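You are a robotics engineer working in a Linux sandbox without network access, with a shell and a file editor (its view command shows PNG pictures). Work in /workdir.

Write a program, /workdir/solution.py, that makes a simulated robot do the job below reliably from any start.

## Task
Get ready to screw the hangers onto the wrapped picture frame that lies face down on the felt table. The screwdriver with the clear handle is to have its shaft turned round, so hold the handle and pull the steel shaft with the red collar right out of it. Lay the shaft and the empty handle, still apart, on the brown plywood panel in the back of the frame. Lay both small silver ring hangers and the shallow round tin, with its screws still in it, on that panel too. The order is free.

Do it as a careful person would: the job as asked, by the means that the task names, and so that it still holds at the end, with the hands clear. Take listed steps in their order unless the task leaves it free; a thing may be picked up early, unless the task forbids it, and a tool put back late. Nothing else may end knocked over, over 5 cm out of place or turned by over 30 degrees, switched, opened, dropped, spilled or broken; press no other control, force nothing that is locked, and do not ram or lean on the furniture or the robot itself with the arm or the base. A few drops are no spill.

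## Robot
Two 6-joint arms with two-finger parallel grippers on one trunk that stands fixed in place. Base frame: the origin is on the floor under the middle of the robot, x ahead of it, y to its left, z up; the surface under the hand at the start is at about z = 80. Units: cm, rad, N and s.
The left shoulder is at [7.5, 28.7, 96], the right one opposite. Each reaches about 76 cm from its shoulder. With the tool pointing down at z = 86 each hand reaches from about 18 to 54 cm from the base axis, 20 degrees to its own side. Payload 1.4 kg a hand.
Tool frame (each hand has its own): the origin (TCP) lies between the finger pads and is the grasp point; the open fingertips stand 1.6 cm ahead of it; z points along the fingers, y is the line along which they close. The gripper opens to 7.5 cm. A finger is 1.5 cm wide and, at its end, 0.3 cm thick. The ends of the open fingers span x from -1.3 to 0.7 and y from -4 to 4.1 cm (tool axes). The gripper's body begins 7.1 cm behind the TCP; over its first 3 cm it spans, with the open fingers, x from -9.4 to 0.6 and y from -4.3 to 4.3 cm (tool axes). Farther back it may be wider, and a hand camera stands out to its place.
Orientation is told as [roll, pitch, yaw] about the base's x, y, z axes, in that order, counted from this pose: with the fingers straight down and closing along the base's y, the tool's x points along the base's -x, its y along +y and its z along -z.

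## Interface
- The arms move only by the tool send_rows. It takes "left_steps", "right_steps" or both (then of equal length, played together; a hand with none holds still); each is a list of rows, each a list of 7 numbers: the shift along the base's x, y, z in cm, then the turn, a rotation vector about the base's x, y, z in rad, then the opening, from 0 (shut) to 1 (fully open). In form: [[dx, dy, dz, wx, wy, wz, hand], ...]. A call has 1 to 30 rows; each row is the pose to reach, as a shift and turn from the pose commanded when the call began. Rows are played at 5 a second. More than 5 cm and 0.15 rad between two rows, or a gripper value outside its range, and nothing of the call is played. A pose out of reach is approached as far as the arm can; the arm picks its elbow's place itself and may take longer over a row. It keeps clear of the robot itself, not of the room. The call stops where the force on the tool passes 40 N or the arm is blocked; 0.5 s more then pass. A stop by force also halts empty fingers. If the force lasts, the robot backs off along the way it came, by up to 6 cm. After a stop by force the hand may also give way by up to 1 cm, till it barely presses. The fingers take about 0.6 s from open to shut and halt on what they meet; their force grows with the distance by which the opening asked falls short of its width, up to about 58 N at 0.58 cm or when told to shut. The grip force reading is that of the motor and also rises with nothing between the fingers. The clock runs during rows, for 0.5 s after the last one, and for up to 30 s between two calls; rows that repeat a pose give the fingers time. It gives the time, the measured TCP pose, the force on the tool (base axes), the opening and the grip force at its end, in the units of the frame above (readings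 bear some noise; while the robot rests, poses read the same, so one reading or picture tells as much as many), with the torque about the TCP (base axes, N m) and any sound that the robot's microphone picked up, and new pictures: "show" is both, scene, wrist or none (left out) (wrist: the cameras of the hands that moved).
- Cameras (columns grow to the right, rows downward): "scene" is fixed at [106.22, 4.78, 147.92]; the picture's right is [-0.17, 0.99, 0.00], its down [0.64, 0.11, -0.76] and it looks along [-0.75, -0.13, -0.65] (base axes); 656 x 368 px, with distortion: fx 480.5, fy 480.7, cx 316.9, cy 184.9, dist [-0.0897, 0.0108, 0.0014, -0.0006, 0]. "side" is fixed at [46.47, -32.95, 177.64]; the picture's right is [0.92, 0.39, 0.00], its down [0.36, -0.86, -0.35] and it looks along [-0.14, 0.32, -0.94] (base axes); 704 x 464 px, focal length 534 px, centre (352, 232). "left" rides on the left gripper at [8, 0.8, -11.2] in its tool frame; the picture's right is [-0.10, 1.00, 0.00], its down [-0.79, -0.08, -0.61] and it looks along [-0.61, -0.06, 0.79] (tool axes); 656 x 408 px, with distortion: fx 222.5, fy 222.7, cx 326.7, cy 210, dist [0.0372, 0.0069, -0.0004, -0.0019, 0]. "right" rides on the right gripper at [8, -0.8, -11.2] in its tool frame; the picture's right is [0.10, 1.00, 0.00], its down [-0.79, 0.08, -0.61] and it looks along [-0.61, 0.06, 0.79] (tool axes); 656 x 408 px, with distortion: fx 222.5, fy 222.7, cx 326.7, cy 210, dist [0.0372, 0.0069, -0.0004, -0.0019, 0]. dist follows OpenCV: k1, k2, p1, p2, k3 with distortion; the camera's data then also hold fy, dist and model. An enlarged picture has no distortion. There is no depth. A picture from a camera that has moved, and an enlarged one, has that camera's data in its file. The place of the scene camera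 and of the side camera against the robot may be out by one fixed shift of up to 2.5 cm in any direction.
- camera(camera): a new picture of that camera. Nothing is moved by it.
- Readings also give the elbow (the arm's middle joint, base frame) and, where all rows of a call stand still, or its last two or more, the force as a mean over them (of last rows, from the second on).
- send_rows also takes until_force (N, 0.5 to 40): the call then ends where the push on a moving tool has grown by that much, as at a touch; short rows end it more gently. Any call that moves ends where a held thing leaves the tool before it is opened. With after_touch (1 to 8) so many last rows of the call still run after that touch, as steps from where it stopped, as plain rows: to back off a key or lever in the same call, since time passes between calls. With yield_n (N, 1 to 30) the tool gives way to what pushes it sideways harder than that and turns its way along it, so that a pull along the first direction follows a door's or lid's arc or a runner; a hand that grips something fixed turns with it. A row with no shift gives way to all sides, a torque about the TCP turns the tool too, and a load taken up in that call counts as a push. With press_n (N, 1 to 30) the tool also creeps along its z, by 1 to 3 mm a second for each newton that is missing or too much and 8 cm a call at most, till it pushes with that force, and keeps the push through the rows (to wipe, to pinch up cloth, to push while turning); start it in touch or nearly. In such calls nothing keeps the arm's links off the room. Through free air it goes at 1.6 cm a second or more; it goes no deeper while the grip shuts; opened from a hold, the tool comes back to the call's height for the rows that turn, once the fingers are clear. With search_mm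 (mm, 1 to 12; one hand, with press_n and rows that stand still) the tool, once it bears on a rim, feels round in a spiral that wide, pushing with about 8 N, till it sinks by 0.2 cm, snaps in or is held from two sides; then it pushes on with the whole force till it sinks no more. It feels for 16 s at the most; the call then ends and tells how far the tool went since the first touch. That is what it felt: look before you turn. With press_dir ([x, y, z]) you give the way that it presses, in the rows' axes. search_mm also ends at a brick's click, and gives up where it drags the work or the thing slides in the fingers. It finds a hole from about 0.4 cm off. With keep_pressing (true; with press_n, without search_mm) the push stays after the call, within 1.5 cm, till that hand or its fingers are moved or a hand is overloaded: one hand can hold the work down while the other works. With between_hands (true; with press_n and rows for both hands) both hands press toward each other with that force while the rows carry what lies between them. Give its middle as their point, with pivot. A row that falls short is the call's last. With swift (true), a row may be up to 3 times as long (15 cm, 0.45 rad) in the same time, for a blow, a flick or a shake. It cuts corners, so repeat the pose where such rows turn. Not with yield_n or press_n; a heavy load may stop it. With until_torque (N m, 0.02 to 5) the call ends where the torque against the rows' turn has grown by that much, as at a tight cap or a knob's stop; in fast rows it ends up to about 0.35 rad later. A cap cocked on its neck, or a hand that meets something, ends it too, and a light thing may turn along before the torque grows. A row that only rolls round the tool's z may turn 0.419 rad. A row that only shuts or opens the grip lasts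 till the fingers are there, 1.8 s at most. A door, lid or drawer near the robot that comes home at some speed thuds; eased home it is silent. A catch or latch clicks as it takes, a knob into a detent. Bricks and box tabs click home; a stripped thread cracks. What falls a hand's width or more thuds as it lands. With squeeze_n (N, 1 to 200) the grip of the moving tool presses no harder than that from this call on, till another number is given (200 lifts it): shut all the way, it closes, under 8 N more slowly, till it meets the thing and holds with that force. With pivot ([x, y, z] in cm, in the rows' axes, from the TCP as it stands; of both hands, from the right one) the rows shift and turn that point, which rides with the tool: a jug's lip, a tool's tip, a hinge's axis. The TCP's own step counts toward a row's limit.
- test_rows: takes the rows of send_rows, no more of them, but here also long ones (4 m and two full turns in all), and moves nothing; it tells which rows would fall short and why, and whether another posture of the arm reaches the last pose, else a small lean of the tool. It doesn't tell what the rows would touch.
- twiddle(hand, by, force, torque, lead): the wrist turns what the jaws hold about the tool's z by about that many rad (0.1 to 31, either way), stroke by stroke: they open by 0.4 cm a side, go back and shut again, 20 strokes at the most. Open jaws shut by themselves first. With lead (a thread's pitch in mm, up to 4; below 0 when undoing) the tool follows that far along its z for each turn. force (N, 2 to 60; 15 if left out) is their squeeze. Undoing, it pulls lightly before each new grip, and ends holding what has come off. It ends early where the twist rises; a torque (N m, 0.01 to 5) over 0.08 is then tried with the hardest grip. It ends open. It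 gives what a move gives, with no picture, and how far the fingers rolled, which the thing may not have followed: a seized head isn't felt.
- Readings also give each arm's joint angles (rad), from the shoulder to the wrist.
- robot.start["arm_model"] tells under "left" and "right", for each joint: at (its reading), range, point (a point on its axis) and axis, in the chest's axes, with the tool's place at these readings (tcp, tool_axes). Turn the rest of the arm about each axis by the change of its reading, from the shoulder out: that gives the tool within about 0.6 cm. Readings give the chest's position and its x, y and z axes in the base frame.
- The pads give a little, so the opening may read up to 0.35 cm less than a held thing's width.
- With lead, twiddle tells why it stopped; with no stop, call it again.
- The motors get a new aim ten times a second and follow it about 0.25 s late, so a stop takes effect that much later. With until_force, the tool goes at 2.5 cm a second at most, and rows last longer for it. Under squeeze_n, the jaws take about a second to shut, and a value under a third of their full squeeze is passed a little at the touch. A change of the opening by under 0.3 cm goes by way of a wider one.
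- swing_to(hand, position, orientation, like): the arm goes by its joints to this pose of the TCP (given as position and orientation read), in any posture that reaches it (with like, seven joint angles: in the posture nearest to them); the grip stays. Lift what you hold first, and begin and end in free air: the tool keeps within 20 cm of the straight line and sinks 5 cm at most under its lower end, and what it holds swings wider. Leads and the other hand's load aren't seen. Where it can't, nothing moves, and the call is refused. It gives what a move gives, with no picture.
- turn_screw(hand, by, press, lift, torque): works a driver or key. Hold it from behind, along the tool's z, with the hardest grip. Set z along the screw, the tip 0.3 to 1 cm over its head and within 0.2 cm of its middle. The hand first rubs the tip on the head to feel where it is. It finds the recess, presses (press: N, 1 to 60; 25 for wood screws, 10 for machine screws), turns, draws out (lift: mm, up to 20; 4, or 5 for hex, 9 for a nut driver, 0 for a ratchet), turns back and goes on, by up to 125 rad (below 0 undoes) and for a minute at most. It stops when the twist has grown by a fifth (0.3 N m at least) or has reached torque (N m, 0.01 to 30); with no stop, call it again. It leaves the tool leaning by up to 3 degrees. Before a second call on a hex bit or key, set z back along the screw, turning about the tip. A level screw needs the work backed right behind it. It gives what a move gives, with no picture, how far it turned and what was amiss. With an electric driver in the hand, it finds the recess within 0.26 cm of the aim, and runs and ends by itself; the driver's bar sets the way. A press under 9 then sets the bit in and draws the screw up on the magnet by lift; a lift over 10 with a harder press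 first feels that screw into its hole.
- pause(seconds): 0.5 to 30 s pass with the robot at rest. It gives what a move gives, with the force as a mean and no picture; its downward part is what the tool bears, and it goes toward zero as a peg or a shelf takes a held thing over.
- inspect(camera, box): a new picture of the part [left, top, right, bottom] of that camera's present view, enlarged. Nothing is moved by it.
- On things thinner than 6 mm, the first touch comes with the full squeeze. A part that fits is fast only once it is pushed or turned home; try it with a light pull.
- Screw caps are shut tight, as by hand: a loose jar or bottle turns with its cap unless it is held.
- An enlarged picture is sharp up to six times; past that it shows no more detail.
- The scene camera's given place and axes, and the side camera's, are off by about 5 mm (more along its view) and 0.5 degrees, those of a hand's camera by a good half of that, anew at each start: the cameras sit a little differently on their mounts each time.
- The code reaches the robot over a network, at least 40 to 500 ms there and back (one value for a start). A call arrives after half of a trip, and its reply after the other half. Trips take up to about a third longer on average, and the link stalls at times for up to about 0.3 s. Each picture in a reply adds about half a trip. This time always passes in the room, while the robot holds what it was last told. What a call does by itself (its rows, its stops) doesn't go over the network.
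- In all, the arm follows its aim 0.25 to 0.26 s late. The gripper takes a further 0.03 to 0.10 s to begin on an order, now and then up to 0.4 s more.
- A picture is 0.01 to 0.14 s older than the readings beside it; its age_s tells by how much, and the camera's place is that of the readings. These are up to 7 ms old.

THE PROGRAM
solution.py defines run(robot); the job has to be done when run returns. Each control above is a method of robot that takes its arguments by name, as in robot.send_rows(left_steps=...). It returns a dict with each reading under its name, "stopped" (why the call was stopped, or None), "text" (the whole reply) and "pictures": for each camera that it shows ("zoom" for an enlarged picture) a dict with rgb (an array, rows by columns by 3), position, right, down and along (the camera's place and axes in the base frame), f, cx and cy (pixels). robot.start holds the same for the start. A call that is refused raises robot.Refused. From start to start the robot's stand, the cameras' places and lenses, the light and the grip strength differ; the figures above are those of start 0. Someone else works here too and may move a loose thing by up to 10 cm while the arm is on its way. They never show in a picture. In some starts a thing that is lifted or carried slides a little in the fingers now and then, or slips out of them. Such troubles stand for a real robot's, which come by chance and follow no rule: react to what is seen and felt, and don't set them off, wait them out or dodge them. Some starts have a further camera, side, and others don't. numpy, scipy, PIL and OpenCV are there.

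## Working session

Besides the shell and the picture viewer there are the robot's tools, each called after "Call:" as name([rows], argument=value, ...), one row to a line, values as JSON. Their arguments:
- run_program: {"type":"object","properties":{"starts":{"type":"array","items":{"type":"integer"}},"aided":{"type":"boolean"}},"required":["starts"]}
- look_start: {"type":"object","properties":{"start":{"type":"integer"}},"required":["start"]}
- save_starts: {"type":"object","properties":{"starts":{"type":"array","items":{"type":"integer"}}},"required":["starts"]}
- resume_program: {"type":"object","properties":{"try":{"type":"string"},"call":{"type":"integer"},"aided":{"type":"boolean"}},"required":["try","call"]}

Start 0 reads:
time: 0.0
left_position: [25.6, 9.27, 101.83]
left_orientation: [-0.009, 0.0, -0.003]
left_ft_force: [0.1, 0.1, 0.0]
left_torque: [-0.03, -0.02, -0.01]
left_grip_width: 7.5
left_grasp_force: 0.1
left_joint angles: [0.709, 0.178, 0.0, 1.48, 1.48, 1.564, 0.707]
left_elbow: [11.11, 25.59, 122.13]
right_position: [25.21, -47.78, 101.63]
right_orientation: [-0.012, 0.0, -0.002]
right_ft_force: [-0.1, -0.4, 0.4]
right_torque: [-0.04, -0.01, -0.01]
right_grip_width: 7.53
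right_grasp_force: 0.1
right_joint angles: [-0.639, 0.091, 0.0, 1.587, 1.457, 1.581, -0.639]
right_elbow: [9.3, -32.4, 122.28]
chest position: [0.0, -0.0, 95.99]
chest axes: [[1.0, -0.0002, 0.0], [0.0002, 1.0, 0.0], [0.0, 0.0, 1.0]]
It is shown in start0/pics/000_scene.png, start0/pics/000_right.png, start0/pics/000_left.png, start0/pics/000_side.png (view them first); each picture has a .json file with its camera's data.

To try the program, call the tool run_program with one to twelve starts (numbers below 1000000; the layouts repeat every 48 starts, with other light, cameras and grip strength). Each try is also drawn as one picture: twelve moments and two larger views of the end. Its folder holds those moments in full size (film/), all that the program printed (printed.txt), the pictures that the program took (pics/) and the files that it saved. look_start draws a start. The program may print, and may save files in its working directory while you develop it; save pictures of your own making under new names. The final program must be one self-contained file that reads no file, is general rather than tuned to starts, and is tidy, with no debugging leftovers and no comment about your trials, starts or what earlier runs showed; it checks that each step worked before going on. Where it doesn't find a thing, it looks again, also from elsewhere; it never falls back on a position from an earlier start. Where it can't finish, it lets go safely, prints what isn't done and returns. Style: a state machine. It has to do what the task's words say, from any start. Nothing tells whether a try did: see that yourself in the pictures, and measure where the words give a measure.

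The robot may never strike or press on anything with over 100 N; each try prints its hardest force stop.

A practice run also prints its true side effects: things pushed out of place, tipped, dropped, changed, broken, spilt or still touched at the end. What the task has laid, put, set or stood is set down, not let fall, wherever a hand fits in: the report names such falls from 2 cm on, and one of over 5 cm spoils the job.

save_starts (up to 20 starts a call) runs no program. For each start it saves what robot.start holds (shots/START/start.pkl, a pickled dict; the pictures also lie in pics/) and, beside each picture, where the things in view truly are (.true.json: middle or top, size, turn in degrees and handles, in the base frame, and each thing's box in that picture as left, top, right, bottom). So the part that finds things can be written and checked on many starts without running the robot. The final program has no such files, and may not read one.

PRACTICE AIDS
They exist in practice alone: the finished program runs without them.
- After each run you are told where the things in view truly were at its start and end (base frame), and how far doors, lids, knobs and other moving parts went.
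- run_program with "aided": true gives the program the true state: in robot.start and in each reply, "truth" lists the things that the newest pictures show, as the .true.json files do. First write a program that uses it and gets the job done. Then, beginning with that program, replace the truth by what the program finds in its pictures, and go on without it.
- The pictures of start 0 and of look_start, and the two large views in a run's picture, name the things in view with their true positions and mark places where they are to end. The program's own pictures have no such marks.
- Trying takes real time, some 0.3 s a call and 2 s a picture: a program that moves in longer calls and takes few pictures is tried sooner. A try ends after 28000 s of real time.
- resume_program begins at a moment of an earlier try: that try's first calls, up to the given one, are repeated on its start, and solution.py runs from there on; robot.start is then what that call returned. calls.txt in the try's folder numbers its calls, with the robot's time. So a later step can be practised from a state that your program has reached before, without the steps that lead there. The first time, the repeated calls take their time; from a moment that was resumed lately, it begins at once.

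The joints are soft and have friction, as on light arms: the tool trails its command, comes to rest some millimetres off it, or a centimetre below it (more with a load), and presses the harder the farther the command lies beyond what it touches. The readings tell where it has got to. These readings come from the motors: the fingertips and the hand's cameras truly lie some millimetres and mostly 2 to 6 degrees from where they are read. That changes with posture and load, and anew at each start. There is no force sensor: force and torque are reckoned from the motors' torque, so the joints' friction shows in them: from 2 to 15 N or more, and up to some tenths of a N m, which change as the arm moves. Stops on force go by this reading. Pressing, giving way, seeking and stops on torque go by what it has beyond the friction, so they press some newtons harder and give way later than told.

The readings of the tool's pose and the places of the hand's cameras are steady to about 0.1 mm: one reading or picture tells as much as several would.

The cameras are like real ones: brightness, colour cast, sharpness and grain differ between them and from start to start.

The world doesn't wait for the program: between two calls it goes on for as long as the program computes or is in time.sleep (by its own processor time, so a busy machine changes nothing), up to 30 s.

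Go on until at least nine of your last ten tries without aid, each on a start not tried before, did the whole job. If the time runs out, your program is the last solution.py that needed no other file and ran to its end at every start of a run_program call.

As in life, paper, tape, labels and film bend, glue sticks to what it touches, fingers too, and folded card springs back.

```bash
cd /workdir; ls -laR . | head -50; cat start0/pics/*.json; nproc; free -g; python3 -V; pip list 2>/dev/null
```

```text
.:
total 16
drwxr-xr-x  4 agent agent 4096 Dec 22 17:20 .
drwxr-xr-x 22 root  root  4096 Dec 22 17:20 ..
drwxr-xr-x  2 agent agent 4096 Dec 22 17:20 pics
drwxr-xr-x  3 agent agent 4096 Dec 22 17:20 start0

./pics:
total 8
drwxr-xr-x 2 agent agent 4096 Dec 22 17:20 .
drwxr-xr-x 4 agent agent 4096 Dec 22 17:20 ..

./start0:
total 12
drwxr-xr-x 3 agent agent 4096 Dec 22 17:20 .
drwxr-xr-x 4 agent agent 4096 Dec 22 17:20 ..
drwxr-xr-x 2 agent agent 4096 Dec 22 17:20 pics

./start0/pics:
total 1584
drwxr-xr-x 2 agent agent   4096 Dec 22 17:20 .
drwxr-xr-x 3 agent agent   4096 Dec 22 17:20 ..
-rw-r--r-- 1 agent agent    275 Jan  1  1970 000_left.json
-rw-r--r-- 1 agent agent 375092 Jan  1  1970 000_left.png
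-rw-r--r-- 1 agent agent    274 Jan  1  1970 000_right.json
-rw-r--r-- 1 agent agent 364751 Jan  1  1970 000_right.png
-rw-r--r-- 1 agent agent    275 Jan  1  1970 000_scene.json
-rw-r--r-- 1 agent agent 360654 Jan  1  1970 000_scene.png
-rw-r--r-- 1 agent agent    196 Jan  1  1970 000_side.json
-rw-r--r-- 1 agent agent 485124 Jan  1  1970 000_side.png
{"position": [17.54, 10.15, 113.04], "right": [0.1024, 0.9947, -0.0077], "down": [0.7863, -0.0763, 0.6131], "along": [0.6092, -0.0688, -0.79], "f": 222.5, "cx": 326.7, "cy": 210.0, "fy": 222.7, "dist": [0.0372, 0.0069, -0.0004, -0.0019, 0], "model": "radial", "age_s": 0.047}{"position": [17.19, -48.48, 112.84], "right": [-0.0934, 0.9955, -0.0113], "down": [0.7869, 0.0808, 0.6118], "along": [0.61, 0.0482, -0.791], "f": 222.5, "cx": 326.7, "cy": 210.0, "fy": 222.7, "dist": [0.0372, 0.0069, -0.0004, -0.0019, 0], "model": "radial", "age_s": 0.037}{"position": [106.22, 4.78, 147.92], "right": [-0.1707, 0.9853, 0.0], "down": [0.6401, 0.1109, -0.7603], "along": [-0.7491, -0.1298, -0.6496], "f": 480.5, "cx": 316.9, "cy": 184.9, "fy": 480.7, "dist": [-0.0897, 0.0108, 0.0014, -0.0006, 0], "model": "radial", "age_s": 0.022}{"position": [46.47, -32.95, 177.64], "right": [0.9224, 0.3862, 0.0], "down": [0.3616, -0.8638, -0.3508], "along": [-0.1355, 0.3236, -0.9364], "f": 534.2, "cx": 352.0, "cy": 232.0, "age_s": 0.054}2
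               total        used        free      shared  buff/cache   available
Mem:               3           0           3           0           0           3
Swap:              0           0           0
Python 3.13.15
```

View /workdir/start0/pics/000_scene.png

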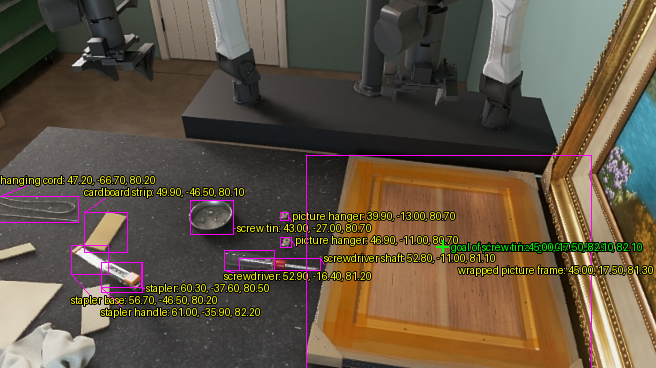

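View /workdir/start0/pics/000_side.png

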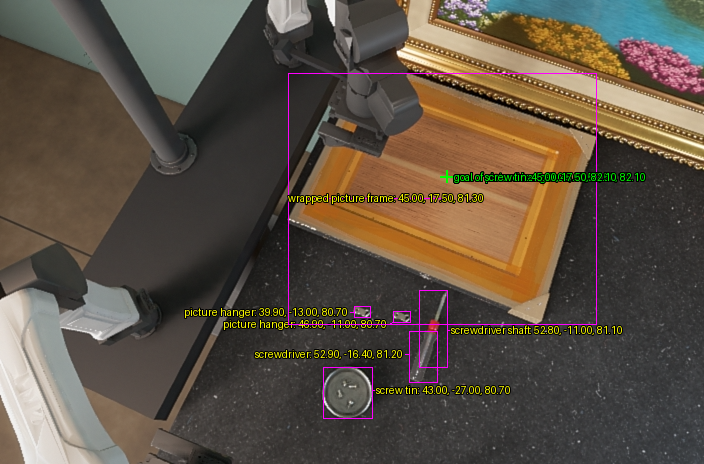

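View /workdir/start0/pics/000_left.png

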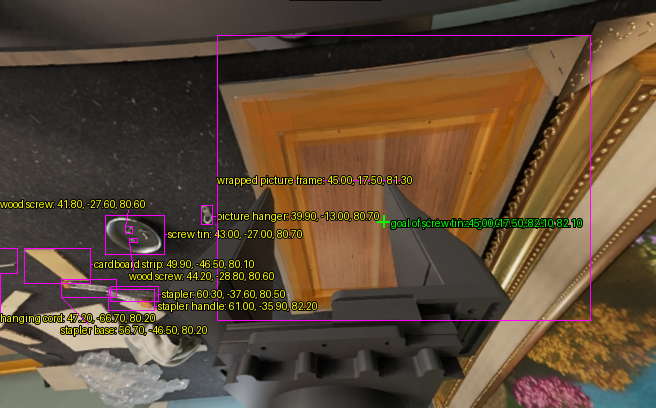

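View /workdir/start0/pics/000_right.png

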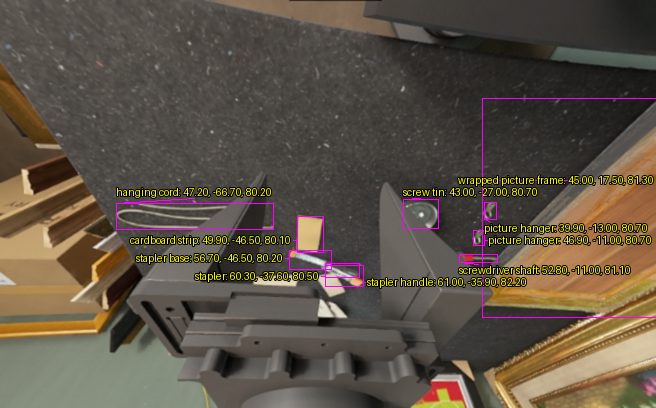

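Call:
save_starts(starts=[0,1,2,3,4,5,6,7,8,9,10,11,12,13,14,15,16,17,18,19])

```text
shots/0: start.pkl, pics/000_scene.true.json, pics/000_right.true.json, pics/000_left.true.json, pics/000_side.true.json
shots/1: start.pkl, pics/000_scene.true.json, pics/000_right.true.json, pics/000_left.true.json, pics/000_side.true.json
shots/2: start.pkl, pics/000_scene.true.json, pics/000_right.true.json, pics/000_left.true.json, pics/000_side.true.json
shots/3: start.pkl, pics/000_scene.true.json, pics/000_right.true.json, pics/000_left.true.json, pics/000_side.true.json
shots/4: start.pkl, pics/000_scene.true.json, pics/000_right.true.json, pics/000_left.true.json, pics/000_side.true.json
shots/5: start.pkl, pics/000_scene.true.json, pics/000_right.true.json, pics/000_left.true.json, pics/000_side.true.json
shots/6: start.pkl, pics/000_scene.true.json, pics/000_right.true.json, pics/000_left.true.json, pics/000_side.true.json
shots/7: start.pkl, pics/000_scene.true.json, pics/000_right.true.json, pics/000_left.true.json, pics/000_side.true.json
shots/8: start.pkl, pics/000_scene.true.json, pics/000_right.true.json, pics/000_left.true.json, pics/000_side.true.json
shots/9: start.pkl, pics/000_scene.true.json, pics/000_right.true.json, pics/000_left.true.json, pics/000_side.true.json
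shots/10: start.pkl, pics/000_scene.true.json, pics/000_right.true.json, pics/000_left.true.json, pics/000_side.true.json
shots/11: start.pkl, pics/000_scene.true.json, pics/000_right.true.json, pics/000_left.true.json, pics/000_side.true.json
shots/12: start.pkl, pics/000_scene.true.json, pics/000_right.true.json, pics/000_left.true.json, pics/000_side.true.json
shots/13: start.pkl, pics/000_scene.true.json, pics/000_right.true.json, pics/000_left.true.json, pics/000_side.true.json
shots/14: start.pkl, pics/000_scene.true.json, pics/000_right.true.json, pics/000_left.true.json, pics/000_side.true.json
shots/15: start.pkl, pics/000_scene.true.json, pics/000_right.true.json, pics/000_left.true.json, pics/000_side.true.json
shots/16: start.pkl, pics/000_scene.true.json, pics/000_right.true.json, pics/000_left.true.json, pics/000_side.true.json
shots/17: start.pkl, pics/000_scene.true.json, pics/000_right.true.json, pics/000_left.true.json, pics/000_side.true.json
shots/18: start.pkl, pics/000_scene.true.json, pics/000_right.true.json, pics/000_left.true.json, pics/000_side.true.json
shots/19: start.pkl, pics/000_scene.true.json, pics/000_right.true.json, pics/000_left.true.json, pics/000_side.true.json
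```

```bash
cd /workdir; ls shots/0 shots/0/pics shots/1/pics; python3 -c "
import pickle,json
s=pickle.load(open('shots/0/start.pkl','rb'))
for k,v in s.items():
    if k=='pictures':
        for c,p in v.items(): print(c,{a:(b if a!='rgb' else b.shape) for a,b in p.items()})
    else: print(k,':',v)
print(open('shots/0/pics/000_scene.true.json').read())
print(open('shots/0/pics/000_left.true.json').read())
"; python3 -c "import numpy,scipy,cv2,PIL;print(numpy.__version__,scipy.__version__,cv2.__version__,PIL.__version__)"; python3 -c "import torch" ; python3 -c "import sklearn"; python3 -c "import matplotlib"; which gcc g++ cc
```

```text
shots/0:
pics
start.pkl

shots/0/pics:
000_left.json
000_left.png
000_left.true.json
000_right.json
000_right.png
000_right.true.json
000_scene.json
000_scene.png
000_scene.true.json
000_side.json
000_side.png
000_side.true.json

shots/1/pics:
000_left.json
000_left.png
000_left.true.json
000_right.json
000_right.png
000_right.true.json
000_scene.json
000_scene.png
000_scene.true.json
000_side.json
000_side.png
000_side.true.json
stopped : None
text : time: 0.0
left_position: [25.6, 9.27, 101.83]
left_orientation: [-0.009, 0.0, -0.003]
left_ft_force: [0.1, 0.1, 0.0]
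left_torque: [-0.03, -0.02, -0.01]
left_grip_width: 7.5
left_grasp_force: 0.1
left_joint angles: [0.709, 0.178, 0.0, 1.48, 1.48, 1.564, 0.707]
left_elbow: [11.11, 25.59, 122.13]
right_position: [25.21, -47.78, 101.63]
right_orientation: [-0.012, 0.0, -0.002]
right_ft_force: [-0.1, -0.4, 0.4]
right_torque: [-0.04, -0.01, -0.01]
right_grip_width: 7.53
right_grasp_force: 0.1
right_joint angles: [-0.639, 0.091, 0.0, 1.587, 1.457, 1.581, -0.639]
right_elbow: [9.3, -32.4, 122.28]
chest position: [0.0, -0.0, 95.99]
chest axes: [[1.0, -0.0002, 0.0], [0.0002, 1.0, 0.0], [0.0, 0.0, 1.0]]
time : 0.0
left_position : [25.6, 9.27, 101.83]
left_orientation : [-0.009, 0.0, -0.003]
left_ft_force : [0.1, 0.1, 0.0]
left_torque : [-0.03, -0.02, -0.01]
left_grip_width : 7.5
left_grasp_force : 0.1
left_joint angles : [0.709, 0.178, 0.0, 1.48, 1.48, 1.564, 0.707]
left_elbow : [11.11, 25.59, 122.13]
right_position : [25.21, -47.78, 101.63]
right_orientation : [-0.012, 0.0, -0.002]
right_ft_force : [-0.1, -0.4, 0.4]
right_torque : [-0.04, -0.01, -0.01]
right_grip_width : 7.53
right_grasp_force : 0.1
right_joint angles : [-0.639, 0.091, 0.0, 1.587, 1.457, 1.581, -0.639]
right_elbow : [9.3, -32.4, 122.28]
chest position : [0.0, -0.0, 95.99]
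chest axes : [[1.0, -0.0002, 0.0], [0.0002, 1.0, 0.0], [0.0, 0.0, 1.0]]
scene {'position': array([106.22,   4.78, 147.92]), 'right': array([-0.1707,  0.9853,  0.    ]), 'down': array([ 0.6401,  0.1109, -0.7603]), 'along': array([-0.7491, -0.1298, -0.6496]), 'f': 480.5, 'cx': 316.9, 'cy': 184.9, 'fy': 480.7, 'dist': array([-0.0897,  0.0108,  0.0014, -0.0006,  0.    ]), 'model': 'radial', 'age_s': 0.022, 'rgb': (368, 656, 3)}
right {'position': array([ 17.19, -48.48, 112.84]), 'right': array([-0.0934,  0.9955, -0.0113]), 'down': array([0.7869, 0.0808, 0.6118]), 'along': array([ 0.61  ,  0.0482, -0.791 ]), 'f': 222.5, 'cx': 326.7, 'cy': 210.0, 'fy': 222.7, 'dist': array([ 0.0372,  0.0069, -0.0004, -0.0019,  0.    ]), 'model': 'radial', 'age_s': 0.037, 'rgb': (408, 656, 3)}
left {'position': array([ 17.54,  10.15, 113.04]), 'right': array([ 0.1024,  0.9947, -0.0077]), 'down': array([ 0.7863, -0.0763,  0.6131]), 'along': array([ 0.6092, -0.0688, -0.79  ]), 'f': 222.5, 'cx': 326.7, 'cy': 210.0, 'fy': 222.7, 'dist': array([ 0.0372,  0.0069, -0.0004, -0.0019,  0.    ]), 'model': 'radial', 'age_s': 0.047, 'rgb': (408, 656, 3)}
side {'position': array([ 46.47, -32.95, 177.64]), 'right': array([0.9224, 0.3862, 0.    ]), 'down': array([ 0.3616, -0.8638, -0.3508]), 'along': array([-0.1355,  0.3236, -0.9364]), 'f': 534.2, 'cx': 352.0, 'cy': 232.0, 'age_s': 0.054, 'rgb': (464, 704, 3)}
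arm_model : {'left': {'at': [0.7086, 0.17733, 0.0, 1.47934, 1.47952, 1.56416, 0.70599], 'range': [[-2.58309, 3.01942], [-1.53589, 2.05949], [0.0, 0.0], [0.03491, 3.05433], [-1.53589, 1.53589], [0.03491, 3.10669], [-2.05949, 2.05949]], 'point': [[6.0, 30.0, -4.09], [7.52, 28.7, 0.0], [7.52, 28.7, 0.0], [11.05, 25.67, 25.99], [29.97, 9.44, 29.86], [33.01, 6.85, 22.48], [30.01, 9.39, 18.93]], 'axis': [[0.0, 0.0, -1.0], [0.6508, 0.7592, 0.0], [0.0, 0.0, 0.0], [0.6508, 0.7592, 0.0], [0.6508, 0.7592, 0.0], [0.7592, -0.6508, 0.0054], [0.0002, 0.0086, 1.0]], 'slides': [False, False, False, False, False, False, False], 'tcp': [25.6, 9.29, 5.83], 'tool_axes': [[-1.0, 0.0026, 0.0002], [0.0026, 1.0, -0.0086], [-0.0002, -0.0086, -1.0]]}, 'right': {'at': [-0.63949, 0.09076, 0.0, 1.58633, 1.45718, 1.58057, -0.63809], 'range': [[-2.58309, 3.01942], [-1.53589, 2.05949], [0.0, 0.0], [0.03491, 3.05433], [-1.53589, 1.53589], [0.03491, 3.10669], [-2.05949, 2.05949]], 'point': [[6.0, -30.0, -4.09], [7.61, -31.19, 0.0], [7.61, -31.19, 0.0], [9.53, -32.62, 26.29], [29.58, -47.54, 29.66], [32.79, -49.93, 22.29], [29.63, -47.62, 18.73]], 'axis': [[0.0, 0.0, 1.0], [0.5968, 0.8024, 0.0], [0.0, 0.0, 0.0], [0.5968, 0.8024, 0.0], [0.5968, 0.8024, 0.0], [-0.8023, 0.5968, -0.0073], [-0.0001, -0.0122, -0.9999]], 'slides': [False, False, False, False, False, False, False], 'tcp': [25.22, -47.77, 5.63], 'tool_axes': [[-1.0, 0.0016, 0.0], [0.0016, 0.9999, -0.0122], [-0.0001, -0.0122, -0.9999]]}}
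{"time_s": 0.0, "things": [{"name": "screwdriver", "centre": [52.9, -16.4, 81.2], "size": [2.4, 2.4, 8.8], "yaw": 3.0, "tilt": 91, "foot_top_z": [79.5, 82.8], "box": [224, 250, 274, 270]}, {"name": "frame back", "top": [45.0, 17.5, 82.1], "size": [24.0, 34.0], "yaw": -90.0}, {"name": "picture hanger", "centre": [46.9, -11.0, 80.7], "size": [3.3, 1.7, 1.6], "yaw": 0.0, "tilt": 2, "foot_top_z": [79.8, 81.5], "box": [280, 237, 291, 247]}, {"name": "picture hanger", "centre": [39.9, -13.0, 80.7], "size": [3.3, 1.7, 1.6], "yaw": 0.0, "tilt": 2, "foot_top_z": [79.8, 81.5], "box": [280, 212, 288, 220]}, {"name": "screw tin", "centre": [43.0, -27.0, 80.7], "size": [8.4, 8.1, 1.4], "yaw": -90.0, "tilt": 0, "foot_top_z": [80.0, 81.4], "box": [190, 200, 233, 234]}, {"name": "wrapped picture frame", "centre": [45.0, 17.5, 81.3], "size": [40.4, 49.7, 2.6], "yaw": -90.0, "tilt": 0, "foot_top_z": [80.0, 82.6], "box": [306, 155, 591, 388]}, {"name": "cardboard strip", "centre": [49.9, -46.5, 80.1], "size": [4.6, 9.8, 0.3], "yaw": -90.0, "tilt": 0, "foot_top_z": [80.0, 80.3], "box": [84, 212, 127, 252]}, {"name": "wood screw", "centre": [41.8, -27.6, 80.6], "size": [0.8, 0.8, 1.4], "yaw": 25.0, "tilt": 75, "foot_top_z": [79.9, 81.3]}, {"name": "wood screw", "centre": [44.2, -28.8, 80.6], "size": [0.8, 0.8, 1.4], "yaw": -179.0, "tilt": 74, "foot_top_z": [80.0, 81.3]}, {"name": "hanging cord", "centre": [47.2, -66.7, 80.2], "corners": [[48.9, -78.5, 80.2], [48.5, -53.5, 80.2], [44.6, -56.5, 80.2], [47.3, -79.0, 80.2]], "top_z": 80.2, "box": [-27, 196, 78, 222]}, {"name": "stapler base", "centre": [56.7, -46.5, 80.2], "moves": "turns", "axis": [0.93, -0.37, 0.0], "pivot": [58.8, -41.2, 80.0], "now": 0.1, "shut_open": [170.0, 0.0], "box": [71, 245, 108, 274]}, {"name": "screwdriver shaft", "centre":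 [52.8, -11.0, 81.1], "size": [1.6, 1.6, 14.8], "yaw": 3.0, "tilt": 91, "foot_top_z": [80.0, 82.2], "box": [239, 258, 320, 270]}, {"name": "stapler", "centre": [60.3, -37.6, 80.5], "size": [8.6, 1.2, 1.0], "yaw": 68.0, "tilt": 0, "foot_top_z": [80.0, 81.0], "box": [101, 262, 142, 292]}, {"name": "stapler handle", "centre": [61.0, -35.9, 82.2], "handles": [[61.6, -34.4, 82.9]], "moves": "turns", "axis": [-0.93, 0.37, 0.0], "pivot": [58.8, -41.2, 80.8], "now": -0.0, "shut_open": [0.0, 8.0], "box": [101, 262, 141, 287]}]}
{"time_s": 0.0, "things": [{"name": "screwdriver", "centre": [52.9, -16.4, 81.2], "size": [2.4, 2.4, 8.8], "yaw": 3.0, "tilt": 91, "foot_top_z": [79.5, 82.8]}, {"name": "frame back", "top": [45.0, 17.5, 82.1], "size": [24.0, 34.0], "yaw": -90.0}, {"name": "picture hanger", "centre": [46.9, -11.0, 80.7], "size": [3.3, 1.7, 1.6], "yaw": 0.0, "tilt": 2, "foot_top_z": [79.8, 81.5]}, {"name": "picture hanger", "centre": [39.9, -13.0, 80.7], "size": [3.3, 1.7, 1.6], "yaw": 0.0, "tilt": 2, "foot_top_z": [79.8, 81.5], "box": [201, 205, 212, 224]}, {"name": "screw tin", "centre": [43.0, -27.0, 80.7], "size": [8.4, 8.1, 1.4], "yaw": -90.0, "tilt": 0, "foot_top_z": [80.0, 81.4], "box": [105, 215, 164, 254]}, {"name": "wrapped picture frame", "centre": [45.0, 17.5, 81.3], "size": [40.4, 49.7, 2.6], "yaw": -90.0, "tilt": 0, "foot_top_z": [80.0, 82.6], "box": [217, 35, 590, 320]}, {"name": "cardboard strip", "centre": [49.9, -46.5, 80.1], "size": [4.6, 9.8, 0.3], "yaw": -90.0, "tilt": 0, "foot_top_z": [80.0, 80.3], "box": [24, 248, 90, 283]}, {"name": "wood screw", "centre": [41.8, -27.6, 80.6], "size": [0.8, 0.8, 1.4], "yaw": 25.0, "tilt": 75, "foot_top_z": [79.9, 81.3], "box": [125, 226, 132, 233]}, {"name": "wood screw", "centre": [44.2, -28.8, 80.6], "size": [0.8, 0.8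, 1.4], "yaw": -179.0, "tilt": 74, "foot_top_z": [80.0, 81.3], "box": [129, 238, 137, 242]}, {"name": "hanging cord", "centre": [47.2, -66.7, 80.2], "corners": [[48.9, -78.5, 80.2], [48.5, -53.5, 80.2], [44.6, -56.5, 80.2], [47.3, -79.0, 80.2]], "top_z": 80.2, "box": [-34, 248, 17, 273]}, {"name": "stapler base", "centre": [56.7, -46.5, 80.2], "moves": "turns", "axis": [0.93, -0.37, 0.0], "pivot": [58.8, -41.2, 80.0], "now": 0.1, "shut_open": [170.0, 0.0], "box": [61, 279, 116, 297]}, {"name": "screwdriver shaft", "centre": [52.8, -11.0, 81.1], "size": [1.6, 1.6, 14.8], "yaw": 3.0, "tilt": 91, "foot_top_z": [80.0, 82.2]}, {"name": "stapler", "centre": [60.3, -37.6, 80.5], "size": [8.6, 1.2, 1.0], "yaw": 68.0, "tilt": 0, "foot_top_z": [80.0, 81.0], "box": [110, 286, 158, 301]}, {"name": "stapler handle", "centre": [61.0, -35.9, 82.2], "handles": [[61.6, -34.4, 82.9]], "moves": "turns", "axis": [-0.93, 0.37, 0.0], "pivot": [58.8, -41.2, 80.8], "now": -0.0, "shut_open": [0.0, 8.0], "box": [108, 289, 154, 310]}]}
2.3.5 1.16.1 4.12.0 12.3.0Traceback (most recent call last):
  File "<string>", line 1, in <module>
    import torch
ModuleNotFoundError: No module named 'torch'
Traceback (most recent call last):
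  File "<string>", line 1, in <module>
    import sklearn
ModuleNotFoundError: No module named 'sklearn'
Traceback (most recent call last):
  File "<string>", line 1, in <module>
    import matplotlib
ModuleNotFoundError: No module named 'matplotlib'
which: no gcc in (/usr/local/sbin:/usr/local/bin:/usr/sbin:/usr/bin:/sbin:/bin)
which: no g++ in (/usr/local/sbin:/usr/local/bin:/usr/sbin:/usr/bin:/sbin:/bin)
which: no cc in (/usr/local/sbin:/usr/local/bin:/usr/sbin:/usr/bin:/sbin:/bin)
```

```bash
cd /workdir; mkdir -p dev view; cat > dev/summ.py <<'E'
import pickle,json,glob,sys,numpy as np,cv2
ids=sorted(int(p.split('/')[1]) for p in glob.glob('shots/*'))
for i in ids:
    s=pickle.load(open(f'shots/{i}/start.pkl','rb'))
    T={}
    for f in glob.glob(f'shots/{i}/pics/*.true.json'):
        for t in json.load(open(f))['things']:
            T[(t['name'],tuple(t.get('centre',t.get('top'))))]=t
    print(i,list(s['pictures']),'L',s['left_position'],'R',s['right_position'],'cam',s['pictures']['scene']['position'],s['pictures']['scene']['f'],s['pictures']['left']['f'],s['pictures']['left']['rgb'].shape,s['pictures']['scene']['rgb'].shape, s['chest position'])
    for (n,c),t in sorted(T.items()):
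        if n in('screwdriver','screwdriver shaft','picture hanger','screw tin','frame back','stapler'):
            print('    ',n,c,t.get('yaw'),t.get('tilt'),t.get('size'))
E
python3 dev/summ.py
cat > dev/mont.py <<'E'
import pickle,sys,numpy as np,cv2
cam=sys.argv[1]; ids=[int(a) for a in sys.argv[3:]]
ims=[]
for i in ids:
    s=pickle.load(open(f'shots/{i}/start.pkl','rb'))
    im=s['pictures'][cam]['rgb'][:,:,::-1].copy() if cam in s['pictures'] else np.zeros((368,656,3),np.uint8)
    im=cv2.resize(im,(656,int(656*im.shape[0]/im.shape[1])))
    c=np.zeros((440 if cam!='scene' else 380,656,3),np.uint8); h=min(c.shape[0],im.shape[0]); c[:h]=im[:h]
    cv2.putText(c,str(i),(5,25),0,0.9,(0,255,255),2); ims.append(c)
while len(ims)%3: ims.append(ims[0]*0)
cv2.imwrite(sys.argv[2],np.vstack([np.hstack(ims[k:k+3]) for k in range(0,len(ims),3)]))
E
python3 dev/mont.py scene view/a.png 0 1 2 3 4 5 6 7 8
```

```text
0 ['scene', 'right', 'left', 'side'] L [25.6, 9.27, 101.83] R [25.21, -47.78, 101.63] cam [106.22   4.78 147.92] 480.5 222.5 (408, 656, 3) (368, 656, 3) [0.0, -0.0, 95.99]
     frame back (45.0, 17.5, 82.1) -90.0 None [24.0, 34.0]
     picture hanger (39.9, -13.0, 80.7) 0.0 2 [3.3, 1.7, 1.6]
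     picture hanger (46.9, -11.0, 80.7) 0.0 2 [3.3, 1.7, 1.6]
     screw tin (43.0, -27.0, 80.7) -90.0 0 [8.4, 8.1, 1.4]
     screwdriver (52.9, -16.4, 81.2) 3.0 91 [2.4, 2.4, 8.8]
     screwdriver shaft (52.8, -11.0, 81.1) 3.0 91 [1.6, 1.6, 14.8]
     stapler (60.3, -37.6, 80.5) 68.0 0 [8.6, 1.2, 1.0]
1 ['scene', 'right', 'left', 'side'] L [28.62, 17.02, 101.73] R [29.75, -14.97, 101.77] cam [107.28  19.2  140.63] 480.5 222.5 (408, 656, 3) (368, 656, 3) [-0.0, -0.01, 96.01]
     frame back (50.0, 22.5, 82.1) -90.0 None [24.0, 34.0]
     picture hanger (44.9, -8.0, 80.7) 0.0 2 [3.3, 1.7, 1.6]
     picture hanger (51.9, -6.0, 80.7) 0.0 2 [3.3, 1.7, 1.6]
     screw tin (48.0, -22.0, 80.7) -90.0 0 [8.4, 8.1, 1.4]
     screwdriver (57.9, -11.4, 81.2) 3.0 91 [2.4, 2.4, 8.8]
     screwdriver shaft (57.8, -6.0, 81.1) 3.0 91 [1.6, 1.6, 14.8]
     stapler (65.3, -32.6, 80.5) 68.0 0 [8.6, 1.2, 1.0]
2 ['scene', 'right', 'left', 'side'] L [25.19, 10.79, 101.74] R [28.12, -17.77, 101.74] cam [ 95.72 -16.24 153.55] 473.1 222.5 (408, 656, 3) (368, 656, 3) [-0.01, 0.0, 95.99]
     frame back (50.0, 17.5, 82.1) -90.0 None [24.0, 34.0]
     picture hanger (44.9, -13.0, 80.7) 0.0 2 [3.3, 1.7, 1.6]
     picture hanger (51.9, -11.0, 80.7) 0.0 2 [3.3, 1.7, 1.6]
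     screw tin (48.0, -27.0, 80.7) -90.0 0 [8.4, 8.1, 1.4]
     screwdriver (57.9, -16.4, 81.2) 3.0 91 [2.4, 2.4, 8.8]
     screwdriver shaft (57.8, -11.0, 81.1) 3.0 91 [1.6, 1.6, 14.8]
3 ['scene', 'right', 'left', 'side'] L [25.49, 9.99, 101.78] R [25.17, -47.7, 101.59] cam [ 96.09   7.42 158.51] 480.5 222.5 (408, 656, 3) (368, 656, 3) [0.01, 0.01, 96.0]
     frame back (45.0, 17.5, 82.1) -90.0 None [24.0, 34.0]
     picture hanger (39.9, -13.0, 80.7) 0.0 2 [3.3, 1.7, 1.6]
     picture hanger (46.9, -11.0, 80.7) 0.0 2 [3.3, 1.7, 1.6]
     screw tin (43.0, -27.0, 80.7) -90.0 0 [8.4, 8.1, 1.4]
     screwdriver (52.9, -16.4, 81.2) 3.0 91 [2.4, 2.4, 8.8]
     screwdriver shaft (52.8, -11.0, 81.1) 3.0 91 [1.6, 1.6, 14.8]
     stapler (60.3, -37.6, 80.5) 68.0 0 [8.6, 1.2, 1.0]
4 ['scene', 'right', 'left', 'side'] L [25.69, 9.24, 101.5] R [26.71, -45.38, 101.62] cam [115.26  13.57 143.33] 480.5 222.5 (408, 656, 3) (368, 656, 3) [-0.03, 0.01, 96.01]
     frame back (50.0, 22.5, 82.1) -90.0 None [24.0, 34.0]
     picture hanger (44.9, -8.0, 80.7) 0.0 2 [3.3, 1.7, 1.6]
     picture hanger (51.9, -6.0, 80.7) 0.0 2 [3.3, 1.7, 1.6]
     screw tin (48.0, -22.0, 80.7) -90.0 0 [8.4, 8.1, 1.4]
     screwdriver (57.9, -11.4, 81.2) 3.0 91 [2.4, 2.4, 8.8]
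     screwdriver shaft (57.8, -6.0, 81.1) 3.0 91 [1.6, 1.6, 14.8]
5 ['scene', 'right', 'left', 'side'] L [25.8, 8.91, 101.82] R [25.03, -47.21, 101.51] cam [ 96.27   5.28 163.72] 478.9 222.5 (408, 656, 3) (368, 656, 3) [0.0, -0.01, 96.0]
     frame back (50.0, 17.5, 82.1) -90.0 None [24.0, 34.0]
     picture hanger (44.9, -13.0, 80.7) 0.0 2 [3.3, 1.7, 1.6]
     picture hanger (51.9, -11.0, 80.7) 0.0 2 [3.3, 1.7, 1.6]
     screw tin (48.0, -27.0, 80.7) -90.0 0 [8.4, 8.1, 1.4]
     screwdriver (57.9, -16.4, 81.2) 3.0 91 [2.4, 2.4, 8.8]
     screwdriver shaft (57.8, -11.0, 81.1) 3.0 91 [1.6, 1.6, 14.8]
6 ['scene', 'right', 'left', 'side'] L [26.43, 7.11, 101.82] R [25.09, -47.67, 101.61] cam [111.4  -28.66 137.89] 480.5 222.5 (408, 656, 3) (368, 656, 3) [0.0, 0.01, 96.01]
     frame back (45.0, 17.5, 82.1) -90.0 None [24.0, 34.0]
     picture hanger (39.9, -13.0, 80.7) 0.0 2 [3.3, 1.7, 1.6]
     picture hanger (46.9, -11.0, 80.7) 0.0 2 [3.3, 1.7, 1.6]
     screw tin (43.0, -27.0, 80.7) -90.0 0 [8.4, 8.1, 1.4]
     screwdriver (52.9, -16.4, 81.2) 3.0 91 [2.4, 2.4, 8.8]
     screwdriver shaft (52.8, -11.0, 81.1) 3.0 91 [1.6, 1.6, 14.8]
     stapler (60.3, -37.6, 80.5) 68.0 0 [8.6, 1.2, 1.0]
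7 ['scene', 'right', 'left', 'side'] L [29.31, 16.1, 101.76] R [26.78, -45.43, 101.4] cam [ 58.69  43.04 166.62] 425.2 222.5 (408, 656, 3) (368, 656, 3) [0.01, 0.01, 96.0]
     frame back (50.0, 22.5, 82.1) -90.0 None [24.0, 34.0]
     picture hanger (44.9, -8.0, 80.7) 0.0 2 [3.3, 1.7, 1.6]
     picture hanger (51.9, -6.0, 80.7) 0.0 2 [3.3, 1.7, 1.6]
     screw tin (48.0, -22.0, 80.7) -90.0 0 [8.4, 8.1, 1.4]
     screwdriver (57.9, -11.4, 81.2) 3.0 91 [2.4, 2.4, 8.8]
     screwdriver shaft (57.8, -5.9, 81.1) 3.0 91 [1.6, 1.6, 14.8]
8 ['scene', 'right', 'left', 'side'] L [26.08, 8.48, 101.8] R [25.08, -47.27, 101.56] cam [112.46 -22.85 147.14] 480.5 222.5 (408, 656, 3) (368, 656, 3) [-0.01, -0.0, 95.99]
     frame back (50.0, 17.5, 82.1) -90.0 None [24.0, 34.0]
     picture hanger (44.9, -13.0, 80.7) 0.0 2 [3.3, 1.7, 1.6]
     picture hanger (51.9, -11.0, 80.7) 0.0 2 [3.3, 1.7, 1.6]
     screw tin (48.0, -27.0, 80.7) -90.0 0 [8.4, 8.1, 1.4]
     screwdriver (57.9, -16.4, 81.2) 3.0 91 [2.4, 2.4, 8.8]
     screwdriver shaft (57.8, -11.0, 81.1) 3.0 91 [1.6, 1.6, 14.8]
9 ['scene', 'right', 'left', 'side'] L [25.02, 10.55, 101.83] R [28.42, -17.22, 101.68] cam [ 89.73   7.27 155.9 ] 479.7 222.5 (408, 656, 3) (368, 656, 3) [0.01, -0.0, 96.0]
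     frame back (45.0, 17.5, 82.1) -90.0 None [24.0, 34.0]
     picture hanger (39.9, -13.0, 80.7) 0.0 2 [3.3, 1.7, 1.6]
     picture hanger (46.9, -11.0, 80.7) 0.0 2 [3.3, 1.7, 1.6]
     screw tin (43.0, -27.0, 80.7) -90.0 0 [8.4, 8.1, 1.4]
     screwdriver (52.9, -16.4, 81.2) 3.0 91 [2.4, 2.4, 8.8]
     screwdriver shaft (52.8, -11.0, 81.1) 3.0 91 [1.6, 1.6, 14.8]
     stapler (60.3, -37.6, 80.5) 68.0 0 [8.6, 1.2, 1.0]
10 ['scene', 'right', 'left', 'side'] L [24.94, 10.77, 101.8] R [26.74, -45.38, 101.54] cam [ 99.77  23.69 156.38] 467.6 222.5 (408, 656, 3) (368, 656, 3) [0.01, 0.01, 96.0]
     frame back (50.0, 22.5, 82.1) -90.0 None [24.0, 34.0]
     picture hanger (44.9, -8.0, 80.7) 0.0 2 [3.3, 1.7, 1.6]
     picture hanger (51.9, -6.0, 80.7) 0.0 2 [3.3, 1.7, 1.6]
     screw tin (48.0, -22.0, 80.7) -90.0 0 [8.4, 8.1, 1.4]
     screwdriver (57.9, -11.4, 81.2) 3.0 91 [2.4, 2.4, 8.8]
     screwdriver shaft (57.8, -6.0, 81.1) 3.0 91 [1.6, 1.6, 14.8]
11 ['scene', 'right', 'left', 'side'] L [26.24, 7.9, 101.8] R [25.22, -47.58, 101.68] cam [111.14  21.83 142.03] 480.5 222.5 (408, 656, 3) (368, 656, 3) [-0.01, 0.0, 96.0]
     frame back (50.0, 17.5, 82.1) -90.0 None [24.0, 34.0]
     picture hanger (44.9, -13.0, 80.7) 0.0 2 [3.3, 1.7, 1.6]
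     picture hanger (51.9, -11.0, 80.7) 0.0 2 [3.3, 1.7, 1.6]
     screw tin (48.0, -27.0, 80.7) -90.0 0 [8.4, 8.1, 1.4]
     screwdriver (57.9, -16.4, 81.2) 3.0 91 [2.4, 2.4, 8.8]
     screwdriver shaft (57.8, -11.0, 81.1) 3.0 91 [1.6, 1.6, 14.8]
12 ['scene', 'right', 'left', 'side'] L [26.02, 8.44, 101.77] R [25.22, -47.66, 101.58] cam [ 68.69 -71.19 146.9 ] 478.0 222.5 (408, 656, 3) (368, 656, 3) [-0.01, 0.01, 96.0]
     frame back (45.0, 17.5, 82.1) -90.0 None [24.0, 34.0]
     picture hanger (39.9, -13.0, 80.7) 0.0 2 [3.3, 1.7, 1.6]
     picture hanger (46.9, -11.0, 80.7) 0.0 2 [3.3, 1.7, 1.6]
     screw tin (43.0, -27.0, 80.7) -90.0 0 [8.4, 8.1, 1.4]
     screwdriver (52.9, -16.4, 81.2) 3.0 91 [2.4, 2.4, 8.8]
     screwdriver shaft (52.8, -11.0, 81.1) 3.0 91 [1.6, 1.6, 14.8]
     stapler (60.3, -37.6, 80.5) 68.0 0 [8.6, 1.2, 1.0]
13 ['scene', 'right', 'left', 'side'] L [30.38, 13.59, 101.83] R [26.75, -45.41, 101.61] cam [101.53  39.55 144.04] 480.5 222.5 (408, 656, 3) (368, 656, 3) [-0.01, -0.02, 95.99]
     frame back (50.0, 22.5, 82.1) -90.0 None [24.0, 34.0]
     picture hanger (44.9, -8.0, 80.7) 0.0 2 [3.3, 1.7, 1.6]
     picture hanger (51.9, -6.0, 80.7) 0.0 2 [3.3, 1.7, 1.6]
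     screw tin (48.0, -22.0, 80.7) -90.0 0 [8.4, 8.1, 1.4]
     screwdriver (57.9, -11.4, 81.2) 3.0 91 [2.4, 2.4, 8.8]
     screwdriver shaft (57.8, -5.9, 81.1) 3.0 91 [1.6, 1.6, 14.8]
14 ['scene', 'right', 'left', 'side'] L [26.3, 6.77, 101.83] R [28.34, -17.39, 101.68] cam [ 87.23  20.95 158.17] 477.7 222.5 (408, 656, 3) (368, 656, 3) [-0.0, -0.01, 96.01]
     frame back (50.0, 17.5, 82.1) -90.0 None [24.0, 34.0]
     picture hanger (44.9, -13.0, 80.7) 0.0 2 [3.3, 1.7, 1.6]
     picture hanger (51.9, -11.0, 80.7) 0.0 2 [3.3, 1.7, 1.6]
     screw tin (48.0, -27.0, 80.7) -90.0 0 [8.4, 8.1, 1.4]
     screwdriver (57.9, -16.4, 81.2) 3.0 91 [2.4, 2.4, 8.8]
     screwdriver shaft (57.8, -11.0, 81.1) 3.0 91 [1.6, 1.6, 14.8]
15 ['scene', 'right', 'left', 'side'] L [25.05, 10.9, 101.77] R [24.93, -47.34, 101.66] cam [109.05 -10.06 145.99] 480.5 222.5 (408, 656, 3) (368, 656, 3) [0.02, -0.01, 96.02]
     frame back (45.0, 17.5, 82.1) -90.0 None [24.0, 34.0]
     picture hanger (39.9, -13.0, 80.7) 0.0 2 [3.3, 1.7, 1.6]
     picture hanger (46.9, -11.0, 80.7) 0.0 2 [3.3, 1.7, 1.6]
     screw tin (43.0, -27.0, 80.7) -90.0 0 [8.4, 8.1, 1.4]
     screwdriver (52.9, -16.4, 81.2) 3.0 91 [2.4, 2.4, 8.8]
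     screwdriver shaft (52.8, -10.9, 81.1) 3.0 91 [1.6, 1.6, 14.8]
     stapler (60.3, -37.6, 80.5) 68.0 0 [8.6, 1.2, 1.0]
16 ['scene', 'right', 'left', 'side'] L [25.32, 10.56, 101.73] R [26.74, -45.45, 101.43] cam [ 99.44  30.05 153.21] 467.0 222.5 (408, 656, 3) (368, 656, 3) [-0.0, 0.02, 96.0]
     frame back (50.0, 22.5, 82.1) -90.0 None [24.0, 34.0]
     picture hanger (44.9, -8.0, 80.7) 0.0 2 [3.3, 1.7, 1.6]
     picture hanger (51.9, -6.0, 80.7) 0.0 2 [3.3, 1.7, 1.6]
     screw tin (48.0, -22.0, 80.7) -90.0 0 [8.4, 8.1, 1.4]
     screwdriver (57.9, -11.4, 81.2) 3.0 91 [2.4, 2.4, 8.8]
     screwdriver shaft (57.8, -5.9, 81.1) 3.0 91 [1.6, 1.6, 14.8]
17 ['scene', 'right', 'left', 'side'] L [25.42, 9.87, 101.8] R [25.27, -47.61, 101.94] cam [ 95.6  -43.25 156.54] 480.5 222.5 (408, 656, 3) (368, 656, 3) [-0.0, 0.01, 95.99]
     frame back (50.0, 17.5, 82.1) -90.0 None [24.0, 34.0]
     picture hanger (44.9, -13.0, 80.7) 0.0 2 [3.3, 1.7, 1.6]
     picture hanger (51.9, -11.0, 80.7) 0.0 2 [3.3, 1.7, 1.6]
     screw tin (48.0, -27.0, 80.7) -90.0 0 [8.4, 8.1, 1.4]
     screwdriver (57.9, -16.4, 81.2) 3.0 91 [2.4, 2.4, 8.8]
     screwdriver shaft (57.8, -11.0, 81.1) 3.0 91 [1.6, 1.6, 14.8]
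18 ['scene', 'right', 'left', 'side'] L [25.21, 10.77, 101.74] R [26.7, -45.39, 101.48] cam [112.79  -7.92 149.27] 480.5 222.5 (408, 656, 3) (368, 656, 3) [-0.01, -0.0, 95.99]
     frame back (50.0, 22.5, 82.1) -90.0 None [24.0, 34.0]
     picture hanger (44.9, -8.0, 80.7) 0.0 2 [3.3, 1.7, 1.6]
     picture hanger (51.9, -6.0, 80.7) 0.0 2 [3.3, 1.7, 1.6]
     screw tin (48.0, -22.0, 80.7) -90.0 0 [8.4, 8.1, 1.4]
     screwdriver (57.9, -11.4, 81.2) 3.0 91 [2.4, 2.4, 8.8]
     screwdriver shaft (57.8, -6.0, 81.1) 3.0 91 [1.6, 1.6, 14.8]
19 ['scene', 'right', 'left', 'side'] L [26.42, 6.82, 101.84] R [28.38, -17.37, 101.75] cam [ 97.84 -28.48 146.6 ] 470.4 222.5 (408, 656, 3) (368, 656, 3) [-0.01, -0.01, 95.98]
     frame back (50.0, 17.5, 82.1) -90.0 None [24.0, 34.0]
     picture hanger (44.9, -13.0, 80.7) 0.0 2 [3.3, 1.7, 1.6]
     picture hanger (51.9, -11.0, 80.7) 0.0 2 [3.3, 1.7, 1.6]
     screw tin (48.0, -27.0, 80.7) -90.0 0 [8.4, 8.1, 1.4]
     screwdriver (57.9, -16.4, 81.2) 3.0 91 [2.4, 2.4, 8.8]
     screwdriver shaft (57.8, -11.0, 81.1) 3.0 91 [1.6, 1.6, 14.8]
```

View /workdir/view/a.png

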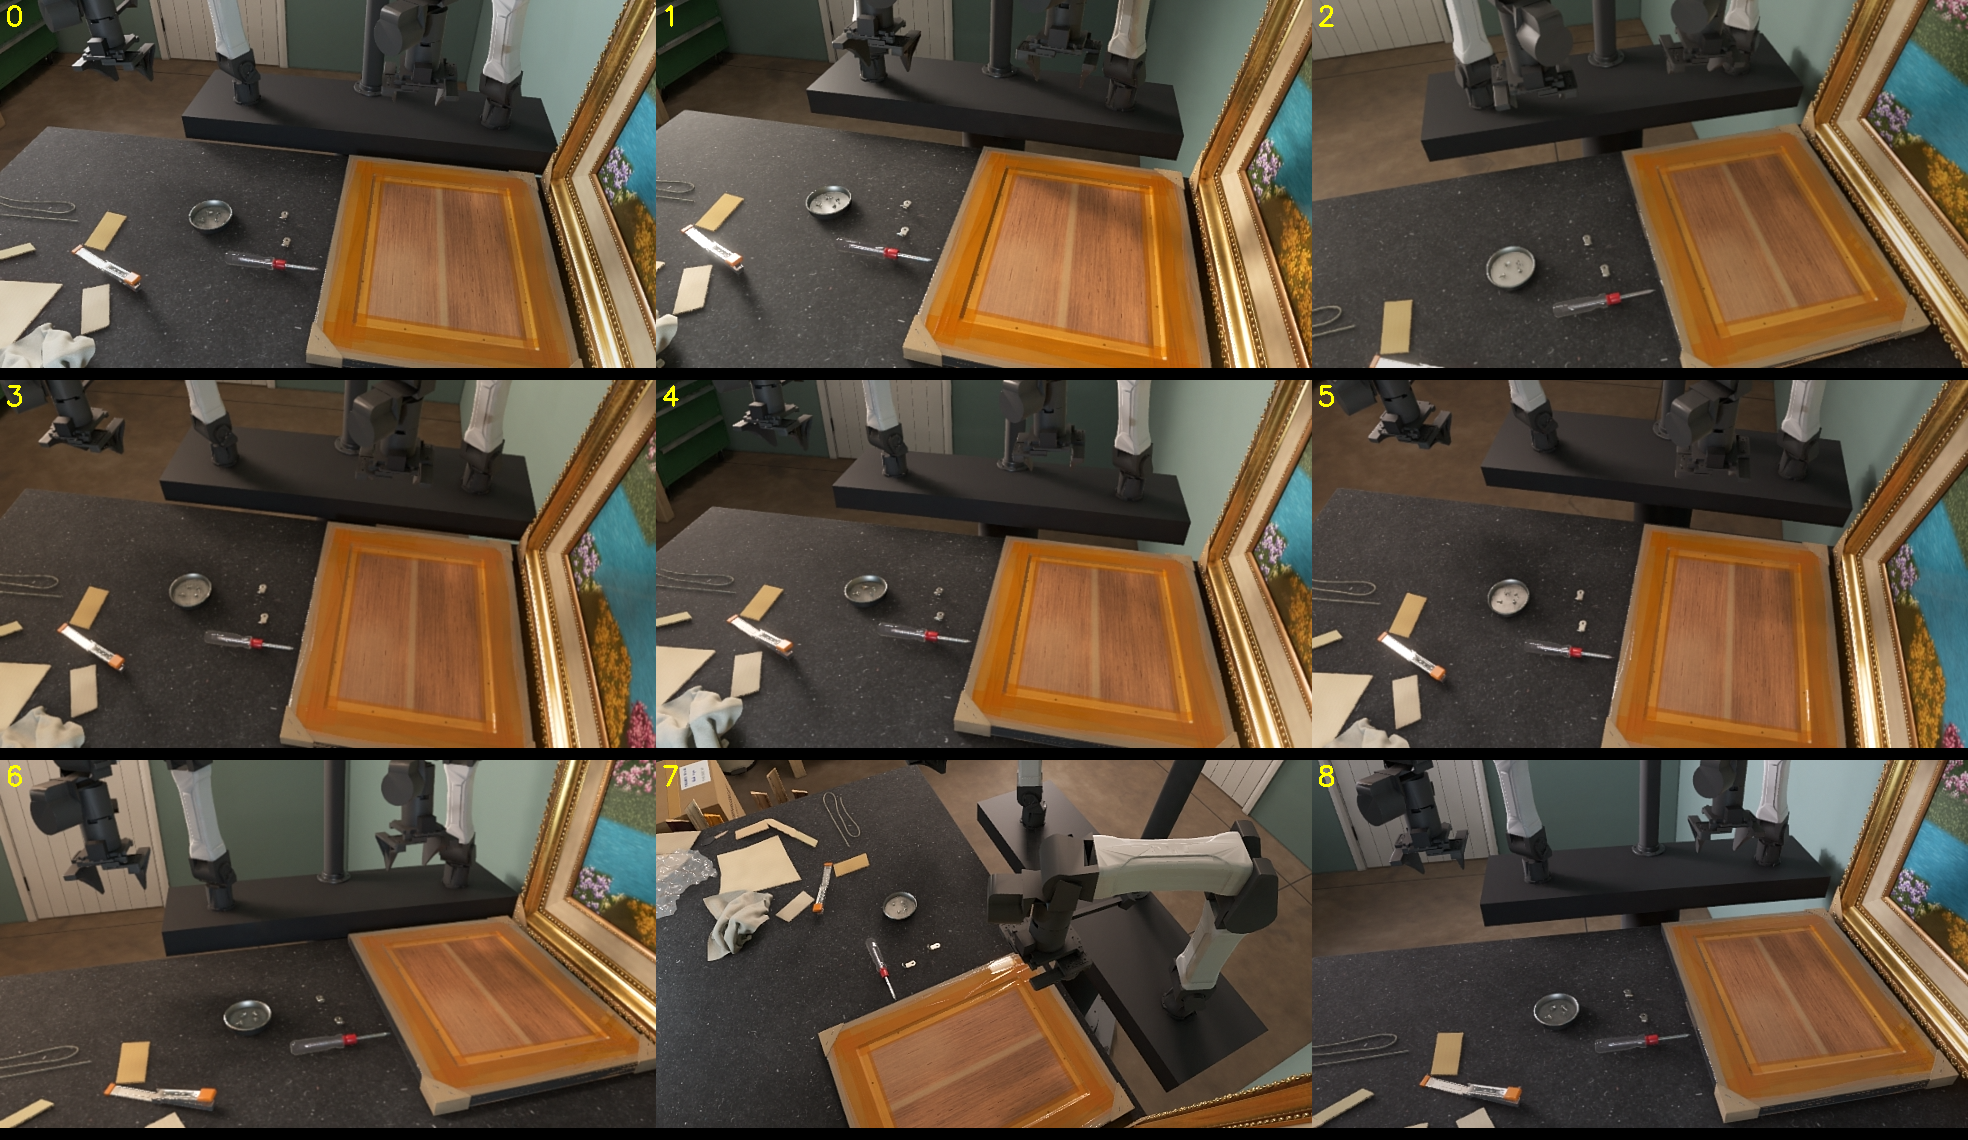

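```bash
cd /workdir; python3 dev/mont.py side view/a.png 1 2 3 4 5 6 7 8 9; cat > solution.py <<'E'
import numpy as np
def run(robot):
    print([m for m in dir(robot) if not m.startswith('_')])
    r=robot.inspect(camera='side',box=[340,280,460,400]); print(r['text']); print({k:v for k,v in r['pictures']['zoom'].items() if k!='rgb'}, r['pictures']['zoom']['rgb'].shape)
    r=robot.inspect(camera='side',box=[345,290,425,335])
    r=robot.inspect(camera='scene',box=[215,200,325,285])
    r=robot.inspect(camera='scene',box=[180,190,245,245])
    r=robot.inspect(camera='scene',box=[260,200,315,255])
    rows=[[18*k/10,30*k/10,-6*k/10,0,0,0,1] for k in range(1,11)]
    r=robot.send_rows(right_steps=rows,show='both'); print(r['text']); print(r.keys())
    r=robot.inspect(camera='right',box=[228,120,428,260])
    r=robot.send_rows(right_steps=[[0,0,0,0,0,0,0]]*3,show='wrist'); print(r['text'])
    r=robot.inspect(camera='right',box=[228,120,428,260])
E
```

```text
(no output)
```

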